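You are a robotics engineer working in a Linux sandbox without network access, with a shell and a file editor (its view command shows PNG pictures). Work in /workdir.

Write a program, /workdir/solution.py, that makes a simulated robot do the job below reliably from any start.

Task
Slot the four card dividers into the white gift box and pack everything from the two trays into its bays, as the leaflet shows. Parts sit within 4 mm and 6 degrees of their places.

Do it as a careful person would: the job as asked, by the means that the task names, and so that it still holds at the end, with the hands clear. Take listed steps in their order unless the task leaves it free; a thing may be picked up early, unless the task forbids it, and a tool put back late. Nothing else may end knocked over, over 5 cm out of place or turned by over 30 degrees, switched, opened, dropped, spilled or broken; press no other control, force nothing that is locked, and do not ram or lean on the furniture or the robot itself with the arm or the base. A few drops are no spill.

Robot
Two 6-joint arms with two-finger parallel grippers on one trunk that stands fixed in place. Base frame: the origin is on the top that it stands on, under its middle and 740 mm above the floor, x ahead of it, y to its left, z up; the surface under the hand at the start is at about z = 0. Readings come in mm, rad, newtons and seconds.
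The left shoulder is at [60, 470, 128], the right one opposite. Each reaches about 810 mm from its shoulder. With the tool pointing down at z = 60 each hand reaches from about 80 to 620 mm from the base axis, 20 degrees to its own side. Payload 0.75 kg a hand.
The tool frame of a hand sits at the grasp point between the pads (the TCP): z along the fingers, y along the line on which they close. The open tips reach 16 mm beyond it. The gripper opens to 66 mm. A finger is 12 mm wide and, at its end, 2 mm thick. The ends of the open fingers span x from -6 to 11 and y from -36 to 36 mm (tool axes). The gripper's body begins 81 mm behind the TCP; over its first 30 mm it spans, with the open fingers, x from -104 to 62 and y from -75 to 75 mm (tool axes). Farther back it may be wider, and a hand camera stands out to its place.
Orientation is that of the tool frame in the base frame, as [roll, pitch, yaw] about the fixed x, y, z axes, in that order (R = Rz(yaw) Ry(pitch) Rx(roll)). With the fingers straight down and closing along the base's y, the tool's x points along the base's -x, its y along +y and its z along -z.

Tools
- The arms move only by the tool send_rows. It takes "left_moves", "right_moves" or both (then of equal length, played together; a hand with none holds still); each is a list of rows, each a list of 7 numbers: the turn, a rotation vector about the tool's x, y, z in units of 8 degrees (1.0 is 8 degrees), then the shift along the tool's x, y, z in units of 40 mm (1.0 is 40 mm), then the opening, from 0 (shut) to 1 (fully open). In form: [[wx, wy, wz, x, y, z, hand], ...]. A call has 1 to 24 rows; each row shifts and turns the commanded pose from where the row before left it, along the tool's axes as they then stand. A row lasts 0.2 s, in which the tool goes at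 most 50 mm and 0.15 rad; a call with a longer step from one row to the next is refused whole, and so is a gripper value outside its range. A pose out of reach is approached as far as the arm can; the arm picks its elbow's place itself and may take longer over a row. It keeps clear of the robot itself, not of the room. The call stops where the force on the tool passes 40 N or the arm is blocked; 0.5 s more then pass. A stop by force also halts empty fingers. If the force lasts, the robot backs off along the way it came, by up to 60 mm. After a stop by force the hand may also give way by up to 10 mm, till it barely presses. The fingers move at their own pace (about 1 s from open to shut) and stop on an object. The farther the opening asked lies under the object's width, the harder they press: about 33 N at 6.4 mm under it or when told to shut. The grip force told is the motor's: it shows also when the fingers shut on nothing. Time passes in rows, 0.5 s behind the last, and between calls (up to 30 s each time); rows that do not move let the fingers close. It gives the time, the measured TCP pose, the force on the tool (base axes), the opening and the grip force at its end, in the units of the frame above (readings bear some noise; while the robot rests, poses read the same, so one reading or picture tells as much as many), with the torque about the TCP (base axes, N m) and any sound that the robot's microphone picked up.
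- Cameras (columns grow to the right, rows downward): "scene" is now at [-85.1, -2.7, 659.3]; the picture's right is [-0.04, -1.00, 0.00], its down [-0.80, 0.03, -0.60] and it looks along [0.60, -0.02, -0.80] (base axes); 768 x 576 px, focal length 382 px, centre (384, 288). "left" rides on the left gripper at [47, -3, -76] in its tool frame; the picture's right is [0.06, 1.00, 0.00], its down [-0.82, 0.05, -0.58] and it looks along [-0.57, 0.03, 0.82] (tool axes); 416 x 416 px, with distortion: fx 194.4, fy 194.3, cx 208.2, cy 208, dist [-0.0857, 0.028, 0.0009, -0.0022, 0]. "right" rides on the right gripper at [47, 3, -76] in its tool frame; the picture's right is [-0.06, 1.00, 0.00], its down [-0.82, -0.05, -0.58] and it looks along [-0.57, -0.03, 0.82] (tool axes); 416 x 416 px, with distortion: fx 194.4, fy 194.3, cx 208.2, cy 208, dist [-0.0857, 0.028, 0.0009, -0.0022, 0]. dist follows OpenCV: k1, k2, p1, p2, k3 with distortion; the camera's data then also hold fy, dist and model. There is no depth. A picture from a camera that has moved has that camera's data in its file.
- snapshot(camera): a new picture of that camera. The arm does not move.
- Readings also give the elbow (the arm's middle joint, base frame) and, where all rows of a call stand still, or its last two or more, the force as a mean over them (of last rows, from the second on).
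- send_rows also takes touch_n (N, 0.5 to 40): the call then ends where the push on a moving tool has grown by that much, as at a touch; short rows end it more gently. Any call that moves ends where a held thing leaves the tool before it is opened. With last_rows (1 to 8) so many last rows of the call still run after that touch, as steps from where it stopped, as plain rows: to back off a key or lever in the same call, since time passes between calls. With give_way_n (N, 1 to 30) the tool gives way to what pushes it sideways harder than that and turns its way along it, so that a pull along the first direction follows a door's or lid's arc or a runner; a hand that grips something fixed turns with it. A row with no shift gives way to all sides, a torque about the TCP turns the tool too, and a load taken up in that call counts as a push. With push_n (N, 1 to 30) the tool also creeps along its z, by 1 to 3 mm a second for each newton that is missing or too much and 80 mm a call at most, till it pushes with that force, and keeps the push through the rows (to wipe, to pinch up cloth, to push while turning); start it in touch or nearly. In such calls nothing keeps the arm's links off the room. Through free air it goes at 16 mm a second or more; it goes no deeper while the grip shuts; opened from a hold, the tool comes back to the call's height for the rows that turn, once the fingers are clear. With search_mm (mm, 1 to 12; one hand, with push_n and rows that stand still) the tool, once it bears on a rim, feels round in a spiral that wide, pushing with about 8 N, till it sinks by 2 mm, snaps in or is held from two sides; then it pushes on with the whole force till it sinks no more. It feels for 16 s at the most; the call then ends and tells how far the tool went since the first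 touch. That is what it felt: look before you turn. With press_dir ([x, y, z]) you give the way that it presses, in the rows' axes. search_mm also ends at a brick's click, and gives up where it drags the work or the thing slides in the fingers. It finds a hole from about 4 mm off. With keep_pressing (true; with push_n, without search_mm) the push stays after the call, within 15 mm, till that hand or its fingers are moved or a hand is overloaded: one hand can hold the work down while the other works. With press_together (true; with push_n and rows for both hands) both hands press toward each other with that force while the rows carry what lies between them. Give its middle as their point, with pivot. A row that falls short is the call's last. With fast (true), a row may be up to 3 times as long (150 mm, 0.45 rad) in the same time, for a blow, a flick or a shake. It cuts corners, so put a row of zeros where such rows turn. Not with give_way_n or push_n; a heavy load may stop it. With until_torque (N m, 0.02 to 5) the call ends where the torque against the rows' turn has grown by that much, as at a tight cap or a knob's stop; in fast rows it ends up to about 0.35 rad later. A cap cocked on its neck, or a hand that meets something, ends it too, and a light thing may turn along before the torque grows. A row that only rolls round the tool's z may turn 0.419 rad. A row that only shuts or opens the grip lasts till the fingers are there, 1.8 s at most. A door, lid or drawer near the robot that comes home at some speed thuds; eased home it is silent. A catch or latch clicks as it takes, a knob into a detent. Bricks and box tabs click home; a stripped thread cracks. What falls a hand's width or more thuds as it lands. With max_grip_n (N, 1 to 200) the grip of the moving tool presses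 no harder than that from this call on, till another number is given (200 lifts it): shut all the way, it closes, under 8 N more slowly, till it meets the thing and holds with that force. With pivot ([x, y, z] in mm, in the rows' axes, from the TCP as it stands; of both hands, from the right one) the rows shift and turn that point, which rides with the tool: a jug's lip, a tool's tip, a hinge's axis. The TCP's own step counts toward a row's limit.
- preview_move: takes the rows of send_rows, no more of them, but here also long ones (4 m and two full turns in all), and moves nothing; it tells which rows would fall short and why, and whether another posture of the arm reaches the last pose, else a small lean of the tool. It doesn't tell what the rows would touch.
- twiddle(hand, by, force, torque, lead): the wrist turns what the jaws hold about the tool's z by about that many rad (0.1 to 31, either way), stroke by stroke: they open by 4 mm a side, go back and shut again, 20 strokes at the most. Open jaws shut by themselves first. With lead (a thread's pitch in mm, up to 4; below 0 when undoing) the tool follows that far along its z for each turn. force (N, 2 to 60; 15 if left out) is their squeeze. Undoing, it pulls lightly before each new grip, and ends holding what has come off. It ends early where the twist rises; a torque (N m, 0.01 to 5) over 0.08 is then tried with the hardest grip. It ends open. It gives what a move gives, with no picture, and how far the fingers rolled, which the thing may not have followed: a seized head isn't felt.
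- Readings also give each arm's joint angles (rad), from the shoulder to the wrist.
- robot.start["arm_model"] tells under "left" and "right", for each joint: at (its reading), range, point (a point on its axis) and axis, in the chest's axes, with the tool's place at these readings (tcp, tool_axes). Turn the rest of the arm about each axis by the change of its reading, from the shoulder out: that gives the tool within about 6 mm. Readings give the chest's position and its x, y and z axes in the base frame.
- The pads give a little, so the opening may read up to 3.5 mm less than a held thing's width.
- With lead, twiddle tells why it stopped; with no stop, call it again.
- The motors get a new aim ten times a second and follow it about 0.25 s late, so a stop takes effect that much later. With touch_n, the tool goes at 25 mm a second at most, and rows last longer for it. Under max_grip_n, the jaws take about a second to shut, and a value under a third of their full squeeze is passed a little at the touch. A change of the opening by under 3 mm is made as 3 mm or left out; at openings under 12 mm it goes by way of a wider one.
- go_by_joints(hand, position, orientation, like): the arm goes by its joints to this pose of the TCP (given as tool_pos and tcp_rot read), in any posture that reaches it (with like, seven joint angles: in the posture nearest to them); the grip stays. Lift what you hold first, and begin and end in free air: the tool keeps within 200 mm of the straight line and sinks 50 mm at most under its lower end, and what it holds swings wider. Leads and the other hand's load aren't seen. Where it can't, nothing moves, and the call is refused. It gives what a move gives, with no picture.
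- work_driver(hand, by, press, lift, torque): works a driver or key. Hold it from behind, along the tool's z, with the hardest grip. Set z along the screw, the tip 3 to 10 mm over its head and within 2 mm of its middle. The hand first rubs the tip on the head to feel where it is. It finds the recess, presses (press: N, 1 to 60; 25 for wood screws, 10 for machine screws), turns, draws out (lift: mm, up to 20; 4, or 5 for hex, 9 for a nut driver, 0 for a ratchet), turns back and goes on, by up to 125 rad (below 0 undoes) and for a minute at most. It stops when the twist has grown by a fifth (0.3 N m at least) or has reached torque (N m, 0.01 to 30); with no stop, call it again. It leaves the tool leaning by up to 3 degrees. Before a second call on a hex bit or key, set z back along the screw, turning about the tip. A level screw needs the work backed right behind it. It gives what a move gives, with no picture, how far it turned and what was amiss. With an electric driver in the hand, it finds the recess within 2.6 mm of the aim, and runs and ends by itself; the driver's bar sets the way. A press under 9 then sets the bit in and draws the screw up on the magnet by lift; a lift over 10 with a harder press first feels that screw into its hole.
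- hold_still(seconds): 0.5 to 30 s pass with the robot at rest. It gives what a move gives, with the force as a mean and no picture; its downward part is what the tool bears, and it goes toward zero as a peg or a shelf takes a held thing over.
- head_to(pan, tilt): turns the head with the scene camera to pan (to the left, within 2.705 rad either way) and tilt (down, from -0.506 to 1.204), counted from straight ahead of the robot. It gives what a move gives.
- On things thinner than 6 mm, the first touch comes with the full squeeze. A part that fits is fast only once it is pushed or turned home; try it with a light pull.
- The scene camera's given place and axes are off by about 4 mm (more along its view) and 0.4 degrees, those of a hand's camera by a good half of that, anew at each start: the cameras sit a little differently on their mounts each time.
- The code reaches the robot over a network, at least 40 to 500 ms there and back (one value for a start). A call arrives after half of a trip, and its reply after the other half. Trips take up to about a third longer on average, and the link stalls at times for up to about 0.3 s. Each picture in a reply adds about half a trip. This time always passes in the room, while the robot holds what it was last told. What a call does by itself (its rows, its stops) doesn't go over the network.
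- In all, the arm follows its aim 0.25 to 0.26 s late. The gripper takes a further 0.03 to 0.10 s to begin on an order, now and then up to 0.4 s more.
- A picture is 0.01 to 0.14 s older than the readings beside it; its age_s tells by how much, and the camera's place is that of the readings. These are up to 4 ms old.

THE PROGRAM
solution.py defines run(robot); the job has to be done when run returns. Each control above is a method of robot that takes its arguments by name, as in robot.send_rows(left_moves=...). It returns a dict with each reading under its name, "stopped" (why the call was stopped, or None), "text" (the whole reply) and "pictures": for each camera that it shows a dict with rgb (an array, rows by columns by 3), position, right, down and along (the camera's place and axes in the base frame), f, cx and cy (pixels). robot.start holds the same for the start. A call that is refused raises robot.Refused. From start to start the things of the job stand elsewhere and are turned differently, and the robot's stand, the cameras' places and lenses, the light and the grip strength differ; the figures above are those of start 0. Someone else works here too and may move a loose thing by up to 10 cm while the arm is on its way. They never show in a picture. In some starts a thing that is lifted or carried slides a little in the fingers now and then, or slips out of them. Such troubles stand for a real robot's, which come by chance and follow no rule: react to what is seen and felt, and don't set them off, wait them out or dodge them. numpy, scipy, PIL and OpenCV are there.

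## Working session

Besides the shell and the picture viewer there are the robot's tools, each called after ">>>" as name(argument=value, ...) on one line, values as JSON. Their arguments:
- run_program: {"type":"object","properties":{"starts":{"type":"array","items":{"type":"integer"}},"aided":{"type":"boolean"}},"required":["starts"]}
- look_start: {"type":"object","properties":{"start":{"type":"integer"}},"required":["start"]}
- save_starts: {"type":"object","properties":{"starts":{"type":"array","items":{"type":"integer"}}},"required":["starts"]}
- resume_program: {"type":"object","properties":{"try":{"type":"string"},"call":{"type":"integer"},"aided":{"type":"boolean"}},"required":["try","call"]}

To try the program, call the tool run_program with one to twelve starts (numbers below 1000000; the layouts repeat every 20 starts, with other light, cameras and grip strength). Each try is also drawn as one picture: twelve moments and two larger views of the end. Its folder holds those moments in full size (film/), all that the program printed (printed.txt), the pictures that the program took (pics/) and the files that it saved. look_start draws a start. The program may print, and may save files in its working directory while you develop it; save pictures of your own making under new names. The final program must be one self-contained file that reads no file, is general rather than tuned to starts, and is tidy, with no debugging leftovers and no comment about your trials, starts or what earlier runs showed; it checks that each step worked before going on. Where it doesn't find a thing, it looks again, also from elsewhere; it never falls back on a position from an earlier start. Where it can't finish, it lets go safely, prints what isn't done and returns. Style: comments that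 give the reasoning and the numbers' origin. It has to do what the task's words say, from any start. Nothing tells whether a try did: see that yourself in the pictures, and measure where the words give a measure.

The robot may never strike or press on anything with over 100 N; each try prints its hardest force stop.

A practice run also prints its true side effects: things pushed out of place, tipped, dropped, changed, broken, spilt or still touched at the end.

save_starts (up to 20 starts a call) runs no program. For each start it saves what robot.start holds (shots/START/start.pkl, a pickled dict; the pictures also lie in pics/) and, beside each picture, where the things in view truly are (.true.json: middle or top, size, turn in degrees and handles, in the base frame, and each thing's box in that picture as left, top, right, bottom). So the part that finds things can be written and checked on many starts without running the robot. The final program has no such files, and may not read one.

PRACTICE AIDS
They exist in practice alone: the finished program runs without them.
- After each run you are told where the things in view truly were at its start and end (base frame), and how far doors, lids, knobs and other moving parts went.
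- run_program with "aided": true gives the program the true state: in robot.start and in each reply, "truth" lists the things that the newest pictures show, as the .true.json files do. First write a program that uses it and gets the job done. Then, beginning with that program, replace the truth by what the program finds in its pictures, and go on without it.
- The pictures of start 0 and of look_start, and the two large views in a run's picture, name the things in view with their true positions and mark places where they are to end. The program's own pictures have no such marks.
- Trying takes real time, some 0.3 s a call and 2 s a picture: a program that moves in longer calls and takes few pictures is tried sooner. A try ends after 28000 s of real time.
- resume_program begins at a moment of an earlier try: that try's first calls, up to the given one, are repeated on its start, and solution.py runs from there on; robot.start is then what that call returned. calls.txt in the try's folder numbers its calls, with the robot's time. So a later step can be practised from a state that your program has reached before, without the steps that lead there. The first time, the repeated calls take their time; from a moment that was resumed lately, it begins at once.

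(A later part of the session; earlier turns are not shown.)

```bash
cd /workdir && cat src/i_plan.py
```

```text
# ----------------------------------------------------------------------------
# Choosing a hand and a grip
# ----------------------------------------------------------------------------
class Grip:
    """One way to hold a thing: the tool's pose on it, its width there, the squeeze in N, a cost,
    and by how much the fingers aim lower so as to feel what the thing lies on."""

    def __init__(self, tool, width, force, cost, sink=0.0):
        self.tool, self.width, self.force, self.cost, self.sink = tool, width, force, cost, sink


def grips(spots, width, force, yaws=(0, 180), cost=0):
    """Grips from above with the fingertips at any of some spots, the best first. Leaning adds reach."""
    return [Grip(pose(*spot, yaw, pitch) @ DOWN @ pose(z=-TIP), width, force, cost + rank + abs(pitch) / 12)
            for (rank, spot), yaw, pitch in itertools.product(enumerate(spots), yaws, (0, -8, -16, -24, 8, 16))]


def turning_grips(shape, force):
    """Grips for standing a toppled thing up: across each side that fits the hand, from all round."""
    size, options = shape.high - shape.low, []
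    for across, pitch, yaw in itertools.product((pose(), pose(yaw=90), pose(roll=90)), range(0, 360, 15), (0, 180)):
        T = across @ pose(pitch=pitch) @ pose(yaw=yaw)
        tool = shifted(T, shape.middle + 0.2 * size * T[:3, 2]) @ DOWN @ pose(z=min(10, size.min() - 13) - TIP)
        options.append(Grip(tool, size @ np.abs(T[:3, 1]), force, 3))
    return [grip for grip in options if grip.width < OPEN - 1]


def tube_grips():
    """A tube is turned over by way of standing on its cap, and is then taken by its crimp to face about.
    By the round cap, a hand can take it while leaning away from a wall."""
    def grip(x, depth, width, pitch, yaw, roll=0):
        return Grip(TUBE_AXIS @ pose(x, roll=roll) @ pose(pitch=pitch) @ pose(yaw=yaw) @ DOWN @ pose(z=depth - TIP), width, 12, 3)

    return ([grip(-18, 3, 25, *angles) for angles in itertools.product(range(-230, 51, 5), (0, 180))]
            + [grip(-46, 0, 25, *angles) for angles in itertools.product((0, -15, 15), (0, 180), (22, -22, 158, -158))]
            + [grip(47, 3, 5, 90, yaw) for yaw in (90, -90)])


def edge_grips(lengthwise):
    """A fallen divider is lifted by its edges, gently, and off its middle, which stays free for the other hand."""
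    return [Grip(lengthwise @ pose(x, 0, 18, roll=roll) @ pose(0, 0, -depth, yaw, pitch) @ DOWN @ pose(z=-TIP), 36, 5,
                 abs(x) / 30 + abs(pitch) / 12 - depth / 5, 0 if depth else 2.5)
            for x, roll, yaw, (depth, pitch) in
            itertools.product((-44, 48, -72, 68), (90, -90), (0, 180), ((6, 0), (6, -15), (6, 15), (0, 0)))]


# The tips go only as deep as a safe hold needs, because the bays leave them little room. Cartons
# and soft things get a light squeeze; the thin dividers feel the full one at the first touch anyway.
GRIPS = {
    'short divider': grips([(0, 0, 20), (-12, 0, 20)], 3, 200),
    'long divider': grips([(0, 0, 20), (0, 14, 20), (0, 56, 20)], 3, 200, (90, -90)),
    'tube': grips([(-23, 0, 7.5), (-23, 0, 9.5)], 23.5, 10),
    'charger': grips([(0, 0, 16), (-12, 0, 16), (12, 0, 16)], 33, 15),
    'insert': grips([(0, 0, 16)], 3, 15),  # by the web between its holes: it is too wide for the hand
    **dict.fromkeys(CARTONS, grips([(0, 0, 9), (-12, 0, 9), (0, 0, 11), (-30, 0, 9), (30, 0, 9)], 27, 8)),
    'cable': grips([(0, 0, 6), (0, 0, 9)], 38, 10),
    'tea': grips([(0, 0, 21)], 38, 8) + grips([(0, 0, 21)], 54, 8, (90, -90), 6),
    'towel': grips([(0, 0, 8), (-12, 0, 8), (0, 0, 10), (-26, 0, 8), (26, 0, 8)], 41, 8),
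    'battery': grips([(0, 0, 50), (-15, 0, 50), (15, 0, 50)], 28, 30),
    'bottle': grips([(0, 0, 68)], 20, 25, range(0, 360, 30)),
}
TURNING_GRIPS = {
    **{kind: turning_grips(SHAPES[kind], force) for kind, force in (('battery', 33), ('bottle', 25), ('charger', 15))},
    **{kind: turning_grips(SHAPES[kind], 8) for kind in ('insert', 'tea', *CARTONS)},
    'tube': tube_grips(),
    'short divider': edge_grips(pose()),
    'long divider': edge_grips(pose(yaw=90)),
}
LET_GO = 4.0  # the fingers open this much wider than a thing to let go of it
AJAR = 4.0    # the opening for pressing on a thing's top
SNUG = (*DIVIDERS, 'insert', 'bottle')  # these have about 1 mm of play in their places
TALL = ('battery',)                     # and this would topple if drawn by its top
# Two things are let go beside their places by what they were measured to drift, and a tube clear of the back ribs.
OFFSETS = {'cable': (0, 1.5), 'battery': (0, -0.6), 'tube': (-1.1, 0)}
# Bare table that both hands reach, and beside that, where one of them can lean far to both sides.
SPARE_SPOTS = [(135, 0), (115, 0), (95, 0), (115, 75), (115, -75), (95, 75), (95, -75)]
TURNING_SPOTS = [[(110, 220 * side), (125, 170 * side), (55, 200 * side)] for side in (1, -1)]


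def levelled(thing):
    """A thing's pose without a slight tilt, which the pads will take out."""
    T = thing.pose
    return T if tilt_of(T) > 7 else pose(*thing.middle, yaw_of(T)) @ inv(pose(*thing.shape.middle))


def room(world, thing, T, opening):
    """The gap between a hand at a pose and all but the thing that it handles."""
    hand = hand_bodies(T, opening)
    return gap(hand, world.bodies(thing), min(6.0, *(lowest(*body) for body in hand)))


def reaches(arm, T, rise, spare=1.0):
    """Whether a hand gets to a pose and to one above it, its wrist unwound. Plans keep some reach spare."""
    def easy(X):
        q = arm.joints_for(X, margin=0.1 + 0.1 * spare) if arm.stretch(X) < 591 - 7 * spare and arm.has_room(X) else None
        if q is None or abs(q[3]) > 1.5 or q[4] < 0.25:  # a nearly straight wrist would whirl round
            return False
        trunk = [(MAST, pose()), (SHOULDER, arm.foot)]
        return X[0, 3] > 220 or gap(hand_bodies(arm.chain(q)[0], OPEN), trunk) > 2 + 6 * spare

    return abs(yaw_of(T @ DOWN)) < 150 - 10 * spare and easy(raised(T, rise)) and easy(T)


def strain(arm, T):
    """A small cost for a far turned wrist and a far stretched arm."""
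    return abs(yaw_of(T @ DOWN)) / 200 + max(0, arm.stretch(T) - 540) / 40


def release_height(world, thing, T, opening, most):
    """How far above a pose the hand has to stay for its fingers to be clear; None if over `most`."""
    def clear(height):
        return room(world, thing, raised(T, height), opening) > 1.0

    low, high = 0.0, most
    if not clear(high):
        return None
    if clear(low):
        return low
    while high - low > 1:
        middle = (low + high) / 2
        low, high = (low, middle) if clear(middle) else (middle, high)
    return high


def clearance(world, thing, T, most):
    """The gap around a thing on its way down to a pose, up to a limit."""
    return gap([(thing.shape, raised(T, height)) for height in (4, 12, 24, 36)], world.bodies(thing), most)


def neighbours(world, thing, T):
    """The loose things in the box that lie next to or under a thing at a pose."""
    return [other for other in world.known(thing) if other.holder is world.box and other.kind not in SNUG
            and gap([(thing.shape, T)], [other.body], 6) < 6]


def centred(world, thing, place):
    """Where to let go for a place: up to 2 mm off it, in the middle of the room that ribs and neighbours leave."""
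    place = Place(place.holder, place.local @ pose(*OFFSETS.get(thing.kind, (0, 0))))
    # Of a tube, only the corners of the thin crimp come near the ribs.
    for axis in np.eye(3)[int(thing.kind == 'tube'):2] if thing.kind not in SNUG else ():
        options = [(abs(way), Place(place.holder, place.local @ pose(*way * axis))) for way in np.arange(-2, 2.1, 0.5)]
        others = [other.body for other in world.known(thing) if axis[1] or other.kind in ('box', 'long divider')]
        place = max(options, key=lambda item: gap([(thing.shape, raised(item[1].pose, 4))], others, 1.5) - item[0] / 4)[1]
    return place


def tippings(thing):
    """A thing's poses when tipped up about an edge of its underside, the slightest first, with a cost."""
    shape, options = thing.shape, []
    # Half of the angle at which the thing would topple, and no more than the slope of a finger's back.
    most = np.minimum((25, 20), np.arctan2(shape.high[:2], shape.middle[2]) / DEG / 2) * (thing.kind not in SNUG + TALL)
    for roll, pitch in itertools.product(range(-20, 21, 4), range(-25, 26, 5)):
        if abs(pitch) <= most[0] and abs(roll) <= most[1] and min(abs(roll), abs(pitch)) <= 5:
            X = about((np.sign(pitch) * shape.high[0], -np.sign(roll) * shape.high[1]), pose(pitch=pitch, roll=roll))
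            options.append(((apply(X, shape.middle)[2] - shape.middle[2]) / 2 + (abs(roll) + abs(pitch)) / 8, X))
    return sorted(options, key=lambda item: item[0])


def landing(world, arm, thing, grip, T, limit, spare=1.0):
    """The pose, relative to its place T, in which a thing is best let go, and a cost.

    The fingers are wedges, too thick for the gaps beside most things. Leaning away from a wall
    makes room for them, and a thing that already rests on one edge sinks flat without wandering.
    The cost is the free fall that remains, in mm, and a little for the tipping.
    """
    best = limit, None
    least = clearance(world, thing, T, 2.2) - 0.2  # tipping must not bring a thing closer to the walls on its way in
    for cost, X in tippings(thing) if tilt_of(T) < 45 else [(0, pose())]:
        # A thing that falls while tipped lands on a corner, so there the fall counts for more.
        tool, weight = T @ X @ grip.tool, 1 + cost / 15
        if cost > best[0] - 1:
            break
        height = release_height(world, thing, tool, grip.width + LET_GO, (best[0] - cost) / weight)
        if height is not None and reaches(arm, raised(tool, height), RIM + 8 - height, spare) and (
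                tilt_of(X) < 1 or clearance(world, thing, raised(T @ X, height), 2.2) > least):
            best = cost + weight * height, inv(T) @ raised(T @ X, height)
    return best


def best_grip(world, thing, start, goal, limit):
    """The cheapest way to take a thing from one pose to another: (cost, arm, grip); the limit and None if none."""
    best = limit, None, None
    for grip, arm in itertools.product(sorted(GRIPS[thing.kind], key=lambda grip: grip.cost), world.arms):
        ends = start @ grip.tool, goal @ grip.tool
        total = grip.cost + sum(strain(arm, T) for T in ends) + 1.5 * max(0, thing.tried[arm, grip] - 1)
        if (total < best[0] - 0.3 and reaches(arm, ends[0], 50) and reaches(arm, ends[1], RIM + 8)
                and room(world, thing, ends[0], grip.width + 6) > 1):
            fall, release = landing(world, arm, thing, grip, goal, min(55, 4 * (best[0] - total)))
            if release is not None:
                best = total + fall / 4, arm, grip
    return best


def pressing(world, thing, place):
    """Where to put the shut fingertips on a thing to draw it to a place: the arm, and its pose on the thing.

    A thing that is turned is drawn by the end that is farther off, else by its middle.
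    """
    def off(spot):
        return (apply(place.pose, spot) - apply(thing.pose, spot))[:2]

    middle = thing.shape.middle
    ends = [middle + (s * 0.65 * thing.shape.high[0], 0, 0) for s in (-1, 1)]
    end = max(ends, key=lambda spot: np.linalg.norm(off(spot)))
    spots = [end, middle] if np.linalg.norm(off(end) - off(middle)) > 1.0 else [middle]
    # A tube would only roll under the fingers at its round end, and roll back.
    for spot in [middle + (10, 0, 0)] if thing.kind == 'tube' else spots:
        over = apply(thing.pose, spot) + (0, 0, 100)
        depth, owner = cast([thing.body], over, np.array([[0, 0, -1.0]]))[:2]
        arms = sorted(world.arms, key=lambda arm: -arm.sign * over[1])
        for roll, pitch, arm in itertools.product((0, 8, -8), (0, -10, -20), arms):
            T = pose(*over[:2], over[2] - depth[0], yaw_of(place.pose), pitch, roll) @ DOWN @ pose(-4, 0, -TIP)
            if owner[0] == 0 and reaches(arm, T, 70, 0) and room(world, thing, T, AJAR) > 1:
                return arm, inv(thing.pose) @ T
    return None, None


def stopovers(world, thing, any_way_up=False):
    """Where a hand can leave a thing for a new grip: on the table, but an upright divider in a free slot."""
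    def is_open(place):
        body = [(thing.shape, raised(place.pose, 1))]
        return (max(apart(place.pose, thing.pose)) > 15 and thing.tried[place.spot] < 3 and gap(body, [(MAST, pose())]) > 5
                and gap(body, world.bodies(thing), 30) > (0.3 if place.holder else 20))

    stances = [UP] * (thing.kind not in DIVIDERS) + TOPPLED.get(thing.kind, []) * any_way_up
    places = [Place(world.box, pose(0, y, FLOOR)) for y in SLOTS_Y if thing.kind == 'short divider']
    places = list(filter(is_open, places))
    for up, yaw in itertools.product(stances, range(0, 360, 45) if any_way_up else (0, 90)):
        for spots in [SPARE_SPOTS] + TURNING_SPOTS * any_way_up:
            row = filter(is_open, (Place(None, laid(world, thing.shape, pose(*spot, 0, yaw), up)) for spot in spots))
            places += itertools.islice(row, 1 if any_way_up else None)
    return places


def meetings(thing):
    """Places in the air where one hand can take a divider from the other; each leans toward its own side."""
    yaws = {'short divider': (0,), 'long divider': (90, -90)}.get(thing.kind, ())
    return [Place(None, pose(190, 0, CLEAR, roll=roll) @ pose(yaw=yaw)) for roll in (50, -50) for yaw in yaws]


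def can_hold(world, thing, T, arm, grip, spare):
    """Whether a hand can hold a thing at a pose, with some room to spare."""
    tool = T @ grip.tool
    return (tilt_of(tool @ DOWN) < 65 and abs(tool[2, 1]) < 0.7 and reaches(arm, tool, 90)
            and all(room(world, thing, tool, min(OPEN, grip.width + 6) + more) > 1 for more in {-6, 0, spare}))


def handholds(world, thing, T, spare):
    """The arms and grips that can hold a thing at a pose."""
    return [way for way in itertools.product(world.arms, GRIPS[thing.kind] + TURNING_GRIPS.get(thing.kind, []))
            if can_hold(world, thing, T, *way, spare)]


def righting(world, thing):
    """The first leg of the shortest way, by stopovers, that leaves a thing upright and square, or a divider at
    a meeting of the hands; None if there is none.

    Taken with the hand leaning one way and put down with it leaning the other, a thing turns over by a quarter.
    The search goes backward from the ends, one leg at a time.
    """
    def cost(leg):
        arm, grip, place = leg
        leans = [tilt_of(T @ grip.tool @ DOWN) / 30 for T in (thing.pose, place.pose)]
        return grip.cost + grip.width / 20 + np.square(leans).sum() + thing.tried[arm, grip] / 4

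    places, first = stopovers(world, thing, any_way_up=True), handholds(world, thing, levelled(thing), 0)
    ends = meetings(thing) or [place for place in places if tilt_of(place.pose) < 1
                               and (thing.shape.is_round or abs(yaw_of(place.pose)) < 1)]
    known = set()
    while ends and first:
        legs = [(*way, place) for place in ends for way in first if can_hold(world, thing, place.pose, *way, 12)]
        if legs:
            return min(legs, key=cost)
        onward = {way for place in ends for way in handholds(world, thing, place.pose, 12)} - known
        ends = [place for place in places if any(can_hold(world, thing, place.pose, *way, 12) for way in onward)]
        places, known = [place for place in places if place not in ends], known | onward
    return None


def route(world, thing, goal):
    """The next leg of a thing's way to a place: the arm, the grip and the leg's end; None if there is no way."""
    (cost, arm, grip), stop = best_grip(world, thing, levelled(thing), goal.pose, 30), goal
    # A stopover is worth its while if it saves about 14 mm of free fall.
    for place in stopovers(world, thing) if cost > 7 else ():
        first = best_grip(world, thing, levelled(thing), place.pose, cost - 3.5)
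        second = first[1] and best_grip(world, thing, place.pose, goal.pose, cost - 3.5 - first[0])
        if second and second[1]:
            cost, arm, grip, stop = 3 + first[0] + second[0], first[1], first[2], place
    if arm is not None:
        return arm, grip, stop
    onward = any(best_grip(world, thing, place.pose, goal.pose, 25)[1] for place in stopovers(world, thing))
    return righting(world, thing) if onward or thing.kind in DIVIDERS else None


def clearing(world, thing):
    """The nearest place to which a hemmed-in thing can be drawn, to lie flat where a hand gets at it; or None."""
    def play(T):
        through = pierces_wall(apply(inv(world.box.pose) @ T, thing.shape.corners))
        return gap([(thing.shape, raised(T, 2))], world.bodies(thing), 0) - 10 * through

    # The soft arm lets a wall guide the thing along, so the way may cut into one a little.
    ways, least = apply(pose(yaw=yaw_of(world.box.pose)), np.c_[ring(1, 1, 36), np.zeros(36)]), play(thing.pose) - 4
    for distance in (5, 10, *range(15, 200, 15)):
        ways = [way for way in ways if play(shifted(thing.pose, distance * way)) > least]
        for T in sorted((shifted(thing.pose, distance * way) for way in ways), key=play, reverse=True):
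            flat = laid(world, thing.shape, T, stance(thing, T))
            if apply(T, thing.shape.corners)[:, 0].max() < LEAFLET and play(flat) > -2 and handholds(world, thing, flat, 4):
                return Place(None, T)
    return None
```

```bash
cd /workdir && cat src/j_skills.py
```

```text
# ----------------------------------------------------------------------------
# Taking and putting
# ----------------------------------------------------------------------------
def holds(arm, thing):
    """The pads give a little, so the opening reads somewhat less than the thing's width."""
    return max(thing.grip.width - 6, 0.6) < arm.width < thing.grip.width + 4


def check_hold(arm, thing):
    if not holds(arm, thing):
        raise Trouble('the %s is not in the hand' % thing.kind)


def seat_in_hand(world, arm, thing, grip):
    """The pads centre a thing and turn it parallel to them; along them it stays as it lay."""
    world.hand_over(thing, arm)
    world.loosen(thing.at, seen_from(thing.local, np.eye(4), spread((0.3, 3, 0.3), (2, 0.3, 3))))
    squared = [1, 3, 5]
    noise = spread(0.3, (0.35, 0, 0.3 if thing.kind in DIVIDERS else 0.7))[squared][:, squared]
    world.learn((adjoint(thing.local) @ world.block(thing.at))[squared], -step_of(thing.local @ grip.tool)[squared], noise)


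def take(rig, arm, thing, grip):
    """Come down on a thing in stages, making sure at each that it is still there, and lift it."""
    world, planned = rig.world, thing.pose
    slotted = thing.kind in SNUG and thing.rides_on(world.box) and lowest(*thing.body) < FLOOR + 10

    def tool(height=0.0):
        return raised(levelled(thing) @ grip.tool, height)

    def check(least):
        if slotted:
            return rig.follow([arm], thing)
        world.loosen(thing.at, resting(thing.shape, thing.pose, 0.7, 0.5, 0.1, 0.7))
        rig.follow([arm], thing, resting(thing.shape, thing.pose, 8, 6, 1, 1), least=least)
        if apart(thing.pose, planned)[0] > 6:
            world.hand_over(thing, None)  # it stays where it was seen, even if its tray has moved too
            thing.lost = True
            raise Trouble('the %s has moved' % thing.kind)

    rig.travel(arm, tool(next((height for height in (50, 70) if room(world, thing, tool(height), OPEN + 10) >= 6), 90)))
    check(0.28)
    # The insert's holes leave the fingers less room than is seen from outside.
    extras = (10,) if thing.kind == 'insert' else (24, 18, 12)
    extra = next((extra for extra in extras if room(world, thing, tool(), min(OPEN, grip.width + extra)) > 2), 6)
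    rig.fingers(arm, grip.width + extra)
    rig.creep(arm, rig.above(arm, tool(), apply(thing.pose, thing.shape.corners)[:, 2].max() + 6), 20)
    check(0.25)
    if rig.creep(arm, tool(-grip.sink), 8) > 2.5 + grip.sink:
        raise Trouble('the fingers met something above the %s' % thing.kind)
    check(0.15)
    thing.grip = grip
    rig.fingers(arm, 0, grip.force)
    check_hold(arm, thing)
    seat_in_hand(world, arm, thing, grip)
    start = arm.pose
    rig.move(arm, [raised(start, 15)], pace=4)
    rig.move(arm, [raised(start, 50)], pace=15)
    check_hold(arm, thing)


def watch_point(rig, arm, T, thing, target):
    """The pose from which the free hand best tells the height of a thing at a target, while the other hand is at T."""
    world, free = rig.world, rig.other(arm)
    working = hand_bodies(T, arm.width) + hand_bodies(raised(T, 60), arm.width)
    bodies = [(thing.shape, target)] + world.bodies(thing) + working[:4]
    view, best = View(rig.robot.start['pictures'][free.side]), (0, None)
    for yaw, pitch in itertools.product((30, 60, 90), (-25, -45)):
        for distance in range(220, 460, 30):
            X = viewpoint(free, apply(target, thing.shape.middle), -free.sign * yaw, pitch, distance)
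            hand = hand_bodies(X, OPEN)
            if reaches(free, X, 0) and apply(X, FINGERTIPS)[:, 2].min() > 105 and gap(hand, working, 30) >= 30:
                view.T = X @ free.mount
                by_height = Outline(view, bodies + hand, [0]).motion(view, bodies)[0][:, 2]
                best = max(best, (np.abs(by_height).sum(), X), key=lambda item: item[0])
                break
    return best[1]


def watchers(rig, arm, T, thing, target):
    """One camera can't tell depth, so the free hand comes to watch from the side. Gives the hands that look."""
    X = watch_point(rig, arm, T, thing, target)
    if X is None:
        return [arm]
    rig.travel(rig.other(arm), X)
    return [rig.other(arm), arm]


def draw_out(rig, arm):
    """Lift the fingers slowly out from between things, and open them when they are clear."""
    start = arm.pose
    rig.move(arm, [raised(start, 20)], pace=5)
    rig.move(arm, [rig.above(arm, raised(start, 45), RIM + 35)], pace=20)
    rig.fingers(arm, OPEN)


# The stops on the way down into the box: the height of the thing's underside, and the sideways miss
# that is allowed there. A strict stop lies just above each edge that a thing could catch on (the rim
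# at 62, ribs and dividers at 40, the insert at 34, the notches at 22), and a mere check 8 mm below it.
ANY = 99.0
SNUG_STOPS = [(68, 2.0), (57, ANY), (52, ANY), (43.5, 0.8), (32, ANY)]
STOPS = {'short divider': SNUG_STOPS, 'long divider': SNUG_STOPS + [(25.5, 1.2), (14, ANY)], 'insert': SNUG_STOPS,
         'bottle': [(72, 2.0), (50, ANY), (37.5, 0.8), (26, ANY)]}
LOOSE_STOPS = [(72, 2.0), (44, 1.5)]
# A divider is only 2 mm shorter than the box is wide. Turned a little, it passes the rim with 7 mm to
# spare, and the walls centre it as it is turned back. The insert passes the rim 3 mm off the wall.
ENTRIES = {'short divider': [pose(yaw=15), pose(yaw=-15)], 'long divider': [pose(yaw=12), pose(yaw=-12)],
           'insert': [pose(y=3)]}


class Delivery:
    """Lowering the held thing to a place and letting go of it."""

    def __init__(self, rig, arm, place):
        self.rig, self.world, self.arm, self.place = rig, rig.world, arm, place
        self.thing, self.cameras = rig.held(arm), [arm]
        self.snug = self.thing.kind in SNUG and place.holder is not None
        self.entry = min(ENTRIES.get(self.thing.kind, [pose()]), key=self.effort) if self.snug else pose()
        self.plan()

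    def effort(self, entry):
        T = raised(self.place.pose @ entry, RIM) @ inv(self.thing.local)
        return not reaches(self.arm, T, 8), strain(self.arm, T)

    def plan(self):
        """Choose the pose in which to let go, for the thing as it now sits in the fingers."""
        thing = self.thing
        self.seat = thing.local
        grip = Grip(inv(self.seat), thing.grip.width, thing.grip.force, 0)
        self.release = landing(self.world, self.arm, thing, grip, self.place.pose, 75, spare=0)[1]
        if self.release is None:
            raise Trouble('there is no room for the %s' % thing.kind)

    def bottom(self):
        return lowest(self.thing.shape, self.place.pose @ self.release)

    def aim(self, height):
        """The tool's pose for a height of the thing's underside."""
        T = self.place.pose @ between(pose(), self.entry, np.clip((height - 52) / 5, 0, 1))
        if self.snug and self.thing.kind == 'bottle' and height > 20:
            # A bottle enters its hole wherever the insert stands, and then draws that along to its place.
            holes = [self.world.of_kind('insert')[0].pose @ pose(y=y) for y in HOLES]
            T = min(holes, key=lambda hole: apart(hole, self.place.pose)[0])
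        return raised(T @ self.release, height - self.bottom()) @ inv(self.thing.local)

    def slide_since(self, seat):
        corners = self.thing.shape.corners
        return np.linalg.norm(apply(self.thing.local, corners) - apply(seat, corners), axis=1).max()

    def inspect(self):
        """Look at the thing and its place. The box is light and may have been nudged."""
        world, thing = self.world, self.thing
        check_hold(self.arm, thing)
        world.loosen(thing.at, in_fingers(thing, 0.1, 0.1))
        world.loosen(world.box.at, spread((0.5, 0.5, 0), (0, 0, 0.2)))
        self.rig.follow(self.cameras, thing, in_fingers(thing, 5, 6))

    def miss(self, height):
        """The largest sideways offset of the thing's corners from where they should be."""
        corners = apply(self.thing.local, self.thing.shape.corners)
        return np.abs((apply(self.arm.pose, corners) - apply(self.aim(height), corners)) @ self.place.pose[:3, :2]).max()

    def approach(self):
        """Bring the thing over its place, and see whether it has slid in the fingers on the way."""
        rig, arm = self.rig, self.arm
        rig.travel(arm, within_reach(arm, self.aim(98 if self.place.holder else self.bottom() + 30)))
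        if self.place.holder:
            T = self.aim(max(40, self.bottom()))
            self.cameras = watchers(rig, arm, T, self.thing, T @ self.thing.local)
        self.world.loosen(self.thing.at, in_fingers(self.thing, 0.6, 0.4))
        self.inspect()
        if self.slide_since(self.seat) > 2:
            self.plan()

    def lower(self):
        """Go from stop to stop. After a miss, rise a little and come down again; after a catch, go back."""
        stops = STOPS.get(self.thing.kind, LOOSE_STOPS) if self.place.holder else [(self.bottom() + 14, ANY)]
        last = (self.bottom() + 0.5, 1.2 if self.place.holder and self.thing.kind not in DIVIDERS else ANY)
        stops = [stop for stop in stops if stop[0] > last[0] + 6] + [last]
        at, misses, catches = 0, 0, 0
        while catches < (5 if self.snug else 3) and misses < 8:
            (height, play), seat = stops[at], self.thing.local
            self.rig.creep(self.arm, self.aim(height), 5 if self.snug else 8)
            self.inspect()
            short = self.thing.middle[2] - apply(self.aim(height) @ self.thing.local, self.thing.shape.middle)[2]
            # Past its last edge a snug thing can't catch; if it stays short there, it is already on the floor.
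            if short > 2.5 * (1 + catches * (self.snug and height == last[0])) or self.slide_since(seat) > 4:
                at, catches = max(0, at - 1), catches + 1
            elif self.miss(height) > play * (1 + misses / 4):
                misses += 1
            elif at + 1 < len(stops):
                at, misses = at + 1, 0
                continue
            else:
                return
            self.rig.move(self.arm, [within_reach(self.arm, self.aim(stops[at][0] + 8.5))], pace=4)
        raise Trouble('the %s does not go into its place' % self.thing.kind)

    def let_go(self):
        """Open a little, draw the fingers out, and see where the thing has come to rest."""
        rig, world, arm, thing = self.rig, self.world, self.arm, self.thing
        rig.fingers(arm, thing.grip.width + LET_GO + (20 if self.place.holder is None else 2 * (thing.grip.width < 10)))
        doubt = resting(thing.shape, self.place.pose, *((0.5, 0.3, 0.2, 0.2) if self.snug else (2, 2, 0.3, 0.4)))
        perches = [between(thing.pose, self.place.pose, share) for share in (0, 0.4, 1)]
        world.put(thing, self.place.holder, self.place.local, doubt)
        draw_out(rig, arm)
        for other in neighbours(world, thing, thing.pose):
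            world.loosen(other.at, resting(other.shape, other.pose, 1, 0.7))
        rig.follow(self.cameras, thing, resting(thing.shape, thing.pose, 4, 4, 0.3, 0.4), perches, 0.25)

    def run(self):
        self.approach()
        self.lower()
        self.let_go()


def ease(rig, thing, place):
    """Draw a thing toward a place close by, with the fingertips on its top. Tells whether a hand got there."""
    world = rig.world
    arm, tool = pressing(world, thing, place)
    if arm is None:
        return False
    rig.park(rig.other(arm))
    rig.travel(arm, rig.above(arm, thing.pose @ tool, RIM + 30))
    cameras = watchers(rig, arm, thing.pose @ tool, thing, thing.pose)
    world.loosen(thing.at, resting(thing.shape, thing.pose, 0.7, 0.5))
    rig.follow(cameras, thing, least=0.25)
    rig.fingers(arm, AJAR)
    rig.creep(arm, raised(thing.pose @ tool, 1), 8)
    spot = apply(tool, (0, 0, TIP))
    went = rig.drag(arm, (apply(place.pose, spot) - apply(thing.pose, spot)) * (1, 1, 0))
    draw_out(rig, arm)
    # The fingertips may have slid, the thing may have turned about its other end, or it may still be caught up.
    drawn = shifted(thing.pose, went - 0.6 * unit(went))
    off = inv(place.pose) @ drawn
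    T = place.pose @ pose(*off[:2, 3], 0, yaw_of(off))
    world.stand(thing, T, resting(thing.shape, T, 1.5, 1.5, 0.3, 0.4))
    world.loosen(world.box.at, spread((1, 1, 0), (0, 0, 0.4)))
    rig.follow(cameras, thing, resting(thing.shape, T, 4, 4, 0.3, 0.4), [drawn, place.pose], 0.25)
    return True


def deliver(rig, thing, places):
    """Put the held thing down at the first of some places, or else of the stopovers, that suits it as it sits in the hand."""
    for place in places + stopovers(rig.world, thing) + stopovers(rig.world, thing, any_way_up=True):
        try:
            delivery = Delivery(rig, thing.holder, place)
        except Trouble:
            continue
        thing.tried[place.spot] += 1
        return delivery.run()
    raise Trouble('there is no room to put the %s down' % thing.kind)


def pass_across(rig, thing, meeting, goal):
    """Hold a divider out by its edges, for the other hand to take it by its faces."""
    world, giver, taker = rig.world, thing.holder, rig.other(thing.holder)
    rig.travel(giver, meeting.pose @ inv(thing.local))
    for place, grip in itertools.product([goal] + stopovers(world, thing), GRIPS[thing.kind]):
        T = thing.pose @ grip.tool
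        if (reaches(taker, T, 0, 0) and gap(hand_bodies(T, 30), hand_bodies(giver.pose, OPEN)) > 5
                and landing(world, taker, thing, grip, place.pose, 10)[1] is not None):
            break
    else:
        raise Trouble('the other hand cannot take the %s over' % thing.kind)
    rig.travel(taker, T @ pose(z=-70))
    rig.fingers(taker, 30)
    for back in (30, 10, 0):
        world.loosen(thing.at, seen_from(thing.local, pose(z=TIP), spread(0.5, 1)))
        rig.follow([taker, giver], thing, in_fingers(thing, 5, 6))
        check_hold(giver, thing)
        rig.move(taker, [thing.pose @ grip.tool @ pose(z=-back)], pace=5)
    rig.fingers(taker, 0, grip.force)
    rig.fingers(giver, OPEN)
    thing.grip = grip
    seat_in_hand(world, taker, thing, grip)
    rig.move(giver, [giver.pose @ pose(z=-60)], pace=10)
    rig.park(giver)
    check_hold(taker, thing)


def carry(rig, thing, goal):
    """One leg of a thing's way to its goal. Tells whether there is a way."""
    if thing.holder not in rig.arms:
        leg = route(rig.world, thing, goal)
        if leg is None:
            return False
        arm, grip, stop = leg
        thing.tried[arm, grip] += 1
        rig.park(rig.other(arm))
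        take(rig, arm, thing, grip)
        if lowest(thing.shape, stop.pose) > RIM:
            pass_across(rig, thing, stop, goal)
        else:
            goal = stop
    deliver(rig, thing, [goal])
    return True


def set_aside(rig, thing):
    """After a trouble, a fresh grip is the safest. Only an upright divider can't stand on the table for one."""
    if thing.holder in rig.arms and not (thing.kind in DIVIDERS and thing.grip in GRIPS[thing.kind]):
        deliver(rig, thing, [])


def withdraw(rig):
    """After a trouble: note what has slipped from the fingers, and lift both hands clear."""
    for arm in rig.arms:
        thing = rig.held(arm)
        if thing is not None and not holds(arm, thing):
            rig.world.hand_over(thing, None)
            thing.lost, thing = True, None
        if thing is None and 0.6 < arm.width < OPEN - 2:
            rig.fingers(arm, max(arm.opening, arm.width + LET_GO))
        rig.move(arm, [rig.above(arm, arm.pose, CLEAR)], pace=10)
        if thing is None and arm.opening < OPEN:
            rig.fingers(arm, OPEN)
```

```bash
cd /workdir && cat src/k_job.py; cat shim.py; cat sm.sh; cat ed.py
```

```text
# ----------------------------------------------------------------------------
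# The job
# ----------------------------------------------------------------------------
BACK, FRONT = 33.25, -60.75           # the middles of the bays behind and before the long divider
BAYS = (104.9, 57.8, -11.25, -92.65)  # and from left to right
# The leaflet's steps in their order, with the places in the box. Within a step, what stands by a wall goes first.
PACKING = [
    ('short divider', 0, SLOTS_Y[2], 0), ('short divider', 0, SLOTS_Y[1], 0), ('short divider', 0, SLOTS_Y[0], 0),
    ('long divider', SLOT_X, 0, 0),
    ('tube', BACK, BAYS[0], 0), ('tube', BACK, BAYS[1], 0),
    ('charger', FRONT, BAYS[0], 0), ('charger', FRONT, BAYS[1], 0), ('insert', FRONT, BAYS[3], 0),
    ('dental kit', BACK, BAYS[2] + 29, 0), ('cotton buds', BACK, BAYS[2] - 29, 0), ('comb', BACK, BAYS[2], 0),
    ('cable', FRONT, BAYS[2] + 21.25, 0), ('tea', FRONT, BAYS[2] - 21.25, 0),
    ('towel', BACK, BAYS[2] + 21, 16.5), ('towel', BACK, BAYS[2] - 21, 16.5),
    ('battery', BACK, BAYS[3] - 16, 0), ('battery', BACK, BAYS[3] + 16, 0),
    ('bottle', FRONT, BAYS[3] + HOLES[0], 0), ('bottle', FRONT, BAYS[3] + HOLES[1], 0),
]
# The pictures place a thing to within 1 mm, so these aims are tighter than the task's 4 mm.
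# What rolls, or would have to be taken out again for a correction, need only be fair.
GOOD, FAIR = 2.0, 2.7


def lies_within(thing, place, distance):
    """Whether a thing rests within some mm of a place. The task allows 1.5 degrees for each mm."""
    T = inv(place.pose) @ thing.pose
    turn = tilt_of(T) if thing.shape.is_round else apart(pose(), T)[1]
    shift = np.linalg.norm(apply(T, thing.shape.middle) - thing.shape.middle)
    return max(shift, turn / 1.5) < distance and not thing.lost and not isinstance(thing.holder, Arm)


def beside(world, thing, place, packed):
    """The packed things that lie next to a place, in the same layer."""
    return [other for other in neighbours(world, thing, place.pose)
            if other in packed and packed[other].local[2, 3] == place.local[2, 3]]


def make_room(rig, thing, place, packed):
    """Where the things beside a place leave a gap of less than 2 mm, draw them outward, clear of the back ribs."""
    for other in beside(rig.world, thing, place, packed) * 2:
        home = packed[other]
        if other.kind not in TALL and gap([(thing.shape, place.pose)], [other.body]) < 2:
            outward = np.copysign(1.5, (home.local - place.local)[1, 3])
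            ease(rig, other, Place(home.holder, home.local @ pose(-0.8, outward)))


def advance(rig, thing, place, packed):
    """Do the next thing that brings a thing nearer to its place."""
    world = rig.world
    easy = thing.holder is world.box and thing.kind not in SNUG + TALL
    if easy and lies_within(thing, place, 9) and tilt_of(thing.pose) < 4 and ease(rig, thing, place):
        return
    if thing.holder not in rig.arms:
        make_room(rig, thing, place, packed)
    goal = centred(world, thing, place)
    if carry(rig, thing, goal):
        return
    if not lies_within(thing, place, 25):
        clear = clearing(world, thing)
        thing.lost = clear is not None and ease(rig, thing, clear)
    elif easy and ease(rig, thing, goal):
        return
    raise Trouble('no hand can take the %s to its place' % thing.kind)


def pack(rig, thing, place, packed, leeway):
    """Bring a thing to its place. After any trouble, take stock again and go on from how things then stand.

    The leeway, in mm, widens with each correction.
    """
    trouble = None
    for _ in range(14):
        try:
            if trouble:
                withdraw(rig)
                review(rig)
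                set_aside(rig, thing)
            trouble = None
            if lies_within(thing, place, leeway):
                return
            leeway += 0.5 * lies_within(thing, place, 9)
            advance(rig, thing, place, packed)
        except Trouble as news:
            trouble = news
    if not lies_within(thing, place, 9):
        raise trouble or Trouble('the %s does not stay in its place' % thing.kind)


def pack_step(rig, step, packed):
    """Pack the nearest thing that is left of a step's kind, and set right what that has nudged."""
    world, (kind, x, y, z) = rig.world, step
    place = Place(world.box, pose(x, y, FLOOR + z))
    left = [thing for thing in world.of_kind(kind) if thing not in packed]
    if not left:
        raise Trouble('no %s was found' % kind)
    thing = min(left, key=lambda thing: apart(thing.pose, world.box.pose)[0])
    pack(rig, thing, place, packed, FAIR if kind in (*SNUG, *TALL, 'tube') else GOOD)
    packed[thing] = place
    for other in beside(world, thing, place, packed):
        pack(rig, other, packed[other], packed, FAIR)


def look_over(rig, packed):
    """Look into the packed box from both hands, and set right what has shifted and can still be got at."""
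    world = rig.world
    for thing in packed:
        world.loosen(thing.at, resting(thing.shape, thing.pose, 0.7, 0.4))
    for arm in rig.arms:
        rig.park(rig.other(arm))
        for x, y in ((BACK, 50), (FRONT, 20)):
            rig.travel(arm, viewpoint(arm, apply(world.box.pose, (x, arm.sign * y, 30)), 0, 0, 230))
            rig.follow([arm], world.box)
    for thing, place in packed.items():
        covered = len(neighbours(world, thing, place.pose)) > len(beside(world, thing, place, packed))
        if thing.kind == 'towel' or not (covered or thing.kind in SNUG):
            pack(rig, thing, place, packed, FAIR + 0.5)


def finish(rig):
    """Put down what is still held, and take the hands away."""
    withdraw(rig)
    for arm in rig.arms:
        thing = rig.held(arm)
        if thing is not None:
            T = pose(125, arm.sign * 90)
            rig.travel(arm, raised(T, 20) @ inv(thing.local))
            rig.creep(arm, T @ inv(thing.local))
            rig.fingers(arm, OPEN)
            rig.world.hand_over(thing, None)
        rig.park(arm)


def run(robot):
    rig, packed = Rig(robot), {}
    try:
        take_stock(rig)
        for step in PACKING:
            pack_step(rig, step, packed)
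        look_over(rig, packed)
    except Trouble as trouble:
        left = ', '.join(step[0] for step in PACKING[len(packed):])
        print('Stopped: %s. Not packed: %s.' % (trouble, left or 'nothing'))
    try:
        finish(rig)
    except Trouble as trouble:
        print('The hands could not be taken away: %s.' % trouble)
    for thing, place in packed.items():
        if not lies_within(thing, place, 4):
            print('The %s does not seem to sit exactly in its place.' % thing.kind)
# ---- development shim
import pickle, time, traceback, functools
np.set_printoptions(precision=1, suppress=True, linewidth=200)
LOG=open('log.txt','w');CALLS=[0];NOW=[0.0];LOOKS=[];TRUTH=[None];RIG=[None]
def log(*a): print('[%d %.0fs]'%(CALLS[0],NOW[0]),*a,file=LOG,flush=True)
class Counting:
    def __init__(s,r): s.r=r;s.start=r.start;s.Refused=r.Refused
    def __getattr__(s,n):
        f=getattr(s.r,n)
        def g(**k):
            CALLS[0]+=1;r=f(**k);NOW[0]=r.get('t',NOW[0])
            if n=='snapshot': TRUTH[0]=r.get('truth')
            if n!='snapshot' and not r.get('stopped') is None: log('STOPPED',r['stopped'])
            if 'out of reach' in r['text']: log('TEXT',r['text'][:400])
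            if r.get('heard'): log('SOUND',r['heard'])
            return r
        return g
def state(w,full=False):
    d=dict(arms=[{k:(v.copy() if hasattr(v,'copy') else v) for k,v in vars(a).items()} for a in w.arms],head=w.head.copy(),
      things=[dict({k:v for k,v in vars(t).items() if k not in('shape','holder','tried')},grip=t.grip and dict(vars(t.grip)),holder=None if t.holder is None else t.holder.side if isinstance(t.holder,Arm) else w.things.index(t.holder)) for t in w.things],
      tints={None if k is None else k.side:v for k,v in w.tints.items()},calls=CALLS[0])
    d['doubt']=w.doubt.copy() if full else np.zeros(0)
    return d
def restore(d):
    w=World.__new__(World);w.arms=[]
    for v in d['arms']:
        a=Arm.__new__(Arm);vars(a).update({k:(x.copy() if hasattr(x,'copy') else x) for k,x in v.items()});w.arms.append(a)
    side={a.side:a for a in w.arms};w.head=d['head'];w.doubt=d['doubt'].copy();w.things=[]
    for v in d['things']:
        t=Thing(v['kind'],v['at']);vars(t).update(v);w.things.append(t)
        if t.grip: t.grip=Grip(**t.grip)
    for t in w.things: t.holder=side[t.holder] if isinstance(t.holder,str) else None if t.holder is None else w.things[t.holder]
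    for t in w.of_kind('tray'):
        if t.pose[1,3]>0: t.shape=SHAPES['tray with rack']
    w.tints={side.get(k):v for k,v in d['tints'].items()}
    return w
def st6(T): return step_of(T)*[1,1,1,1/DEG,1/DEG,1/DEG]
_look=World.look;_agree=agreement;LAST={}
def agreement(view,outline,fit,number):
    if len(set(outline.body))>1: LAST.update(uv=outline.uv,fit=fit)
    return _agree(view,outline,fit,number)
def look(self,picture,arm,*a,**k):
    before=state(self,True);c0=self.camera(arm)[0].copy();v=_look(self,picture,arm,*a,**k);n=len(LOOKS);LOOKS.append(0)
    log('look',n,arm.side if arm else 'scene','fit %.2f innov %.1f %.2f'%(v.fit,*apart(c0,v.T)),' '.join('%s:%.2f'%(t.kind[:5],t.match) for t in self.things if t.points>25 and t.match<0.2)[:70])
    pic=dict(picture,rgb=cv2.imencode('.png',np.asarray(picture['rgb']))[1])
    np.savez_compressed('look%03d.npz'%n,d=np.frombuffer(pickle.dumps(dict(before=before,after=state(self),pic=pic,arm=arm.side if arm else None,uv=LAST.get('uv'),fit=LAST.get('fit'),truth=TRUTH[0])),np.uint8))
    return v
World.look=look
NAMES={'box':'white gift box','insert':'bottle insert','bottle':'gift bottle','battery':'spare battery','charger':'travel charger','tube':'cream gift tube','cable':'coiled cable','tea':'tea carton'}
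def true_off(w,thing):
    """true middle and believed middle in the box frame"""
    tr=TRUTH[0]
    if not tr: return ''
    tr=tr['things'] if isinstance(tr,dict) else tr
    c=[t for t in tr if t['name']==NAMES.get(thing.kind,thing.kind)];b=[t for t in tr if t['name']=='white gift box']
    if not c: return ''
    t=min(c,key=lambda t:np.linalg.norm(t['centre']-thing.middle));B=w.box.pose
    sh=(b[0]['centre']-w.box.middle)*[1,1,0] if b else 0
    return 'TRUE %s yaw %d tilt %d est %s'%(apply(inv(B),t['centre']-sh),(t['yaw']+(0 if thing.kind=='short divider' else 90)-yaw_of(B)+90)%180-90,t['tilt'],apply(inv(B),thing.middle))
def wrap(owner,name,before=None,after=None):
    f=getattr(owner,name) if owner else globals()[name]
    @functools.wraps(f)
    def g(*a,**k):
        s=before(*a,**k) if before else None
        r=f(*a,**k)
        if after: after(r,s,*a,**k)
        return r
    setattr(owner,name,g) if owner else globals().update({name:g})
_ti=Trouble.__init__
Trouble.__init__=lambda s,m:(log('TROUBLE',m),_ti(s,m))[1]
wrap(World,'chase',lambda w,v,t,*d:(t.pose,t.match),lambda r,s,w,v,t,*d:r and log('CHASED',t.kind,'from %.2f by'%s[1],st6(inv(s[0])@t.pose)))
wrap(Rig,'follow',None,lambda r,s,rig,a,t,*d,**k:log(' follow',t.kind[:5],'%.2f/%d'%(t.match,t.points),'on %.2f'%(rig.world.support(rig.world.ground(t.middle),100) if rig.world.ground(t.middle) else 1),true_off(rig.world,t)))
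wrap(None,'seek',lambda w,v,t,*a:(t.pose,t.match),lambda r,s,w,v,t,*a:log('SEEK',t.kind,'%.2f'%s[1],r is not None and st6(inv(s[0])@r)))
wrap(None,'examine',None,lambda r,s,w,v,t,g:log('examine',len(g),'%.2f'%r[0]))
wrap(None,'take',lambda rig,a,t,g:log('== take',t.kind,a.side,t.middle,'grip',g.tool[:3,3],Rotation.from_matrix((t.pose@g.tool@DOWN)[:3,:3]).as_euler('xyz',degrees=True),'w',g.width))
wrap(None,'seat_in_hand',lambda w,a,t,g:log('gripped',a.width,a.squeeze,st6(inv(t.pose@g.tool)@a.pose)))
wrap(Delivery,'plan',None,lambda r,s,d:log('release',st6(d.release),'bottom %.1f'%d.bottom(),'at',d.place.local[:3,3]))
def _insp(r,s,d):
    z=lowest(*d.thing.body);log('inspect z %.1f'%z,'off',st6(inv(d.aim(z)@d.thing.local)@d.thing.pose),'miss %.1f'%d.miss(z),'slid %.1f'%d.slide_since(s),'inhand',st6(d.thing.local@d.thing.grip.tool)[[0,2,4]])
wrap(Delivery,'inspect',lambda d:d.thing.local,_insp)
wrap(Delivery,'let_go',None,lambda r,s,d:log('PLACED',d.thing.kind,'%.2f/%d'%(d.thing.match,d.thing.points),st6(inv(d.place.pose)@d.thing.pose)))
def _fing(r,s,rig,arm,opening,force=None):
    t=rig.held(arm)
    if TRUTH[0] and t and opening>0: rig.picture(arm);log(' opened',true_off(rig.world,t))
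wrap(Rig,'fingers',None,_fing)
def _cp(rig,step,packed):
    n=PACKING.index(step);pickle.dump((state(rig.world,True),[rig.world.things.index(t) for t in packed]),open('cp%02d.pkl'%n,'wb'));log('CHECKPOINT',n)
wrap(None,'pack_step',_cp)
def _fin(r,s,rig):
    w=rig.world;rig.look(None)
    for t in w.things:
        if t.rides_on(w.box): log('FINAL',t.kind,st6(inv(w.box.pose)@t.pose),'%.2f'%t.match)
    pickle.dump(state(w,True),open('final.pkl','wb'))
wrap(None,'finish',None,_fin)
wrap(None,'route',lambda *a:time.process_time(),lambda r,s,*a:log('route %.1f s'%(time.process_time()-s),r and st6(r[2].local)))
wrap(None,'recover',lambda *a:time.process_time(),lambda r,s,rig,t,v:log('RECOVERED',t.kind,'%.0f s'%(time.process_time()-s),t.middle,'yaw %.0f tilt %.0f'%(yaw_of(t.pose),tilt_of(t.pose)),true_off(rig.world,t)))
wrap(None,'ease',lambda rig,t,p:log('== ease',t.kind,st6(inv(p.pose)@t.pose)),lambda r,s,rig,t,p:log('EASED',t.kind,'%.2f/%d'%(t.match,t.points),st6(inv(p.pose)@t.pose)))
wrap(Rig,'drag',None,lambda r,s,rig,a,sh:log(' drag',sh,'went',r))
def _send(r,s,rig,arm,w,pace=0,force=None,**k):
    if force is not None: log('  force',np.array(force),'tip',apply(arm.pose,(0,0,TIP)))
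wrap(Rig,'send',None,_send)
_run=run;RESUME=None;UNTIL=99
def run(robot):
    global take_stock,pack_step,Rig
    if RESUME:
        d,done=pickle.load(open('/workdir/runs/%s/cp%02d.pkl'%RESUME,'rb'));_ps=pack_step;CALLS[0]=d['calls']
        def init(rig,r):
            rig.robot=r;rig.world=restore(d);rig.arms=rig.world.arms;r.start=dict(r.start,pictures=pickle.load(open('/workdir/shots/0/start.pkl','rb'))['pictures'])
        Rig.__init__=init;take_stock=lambda rig:None
        def pack_step(rig,step,packed):
            n=PACKING.index(step)
            if n<RESUME[1]: packed[rig.world.things[done[n]]]=Place(rig.world.box,pose(step[1],step[2],FLOOR+step[3]))
            elif n<UNTIL: _ps(rig,step,packed)
    _run(Counting(robot))
wrap(None,'look_over',lambda *a:log('== look over'))
# sm.sh run start [n]: short story of a run, repeated lines left out
grep -E "==|TROUBLE|SEEK|RECOV|route .* None|PLACED|EASED|EVENT|STEP|STOPPED" runs/$1_start$2/log.txt | grep -v "== ease" | sed -E 's/ +/ /g; s/ [0-9]+s\]/]/; s/grip \[[^]]*\]//' | cut -c1-150 | awk '{k=$2 $3 $4 $5; if (c[k]++<2) print}' | head -${3:-40}
def sub(f,a,b):
    import glob
    f=glob.glob('/workdir/src/%s_*.py'%f)[0] if len(f)==1 else f
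    s=open(f).read(); assert s.count(a)==1,(f,a,s.count(a)); open(f,'w').write(s.replace(a,b))
def cut(f,a,b,new):
    import glob
    f=glob.glob('/workdir/src/%s_*.py'%f)[0] if len(f)==1 else f
    s=open(f).read();i=s.index(a);j=s.index(b,i) if b else len(s);open(f,'w').write(s[:i]+new+s[j:])
```

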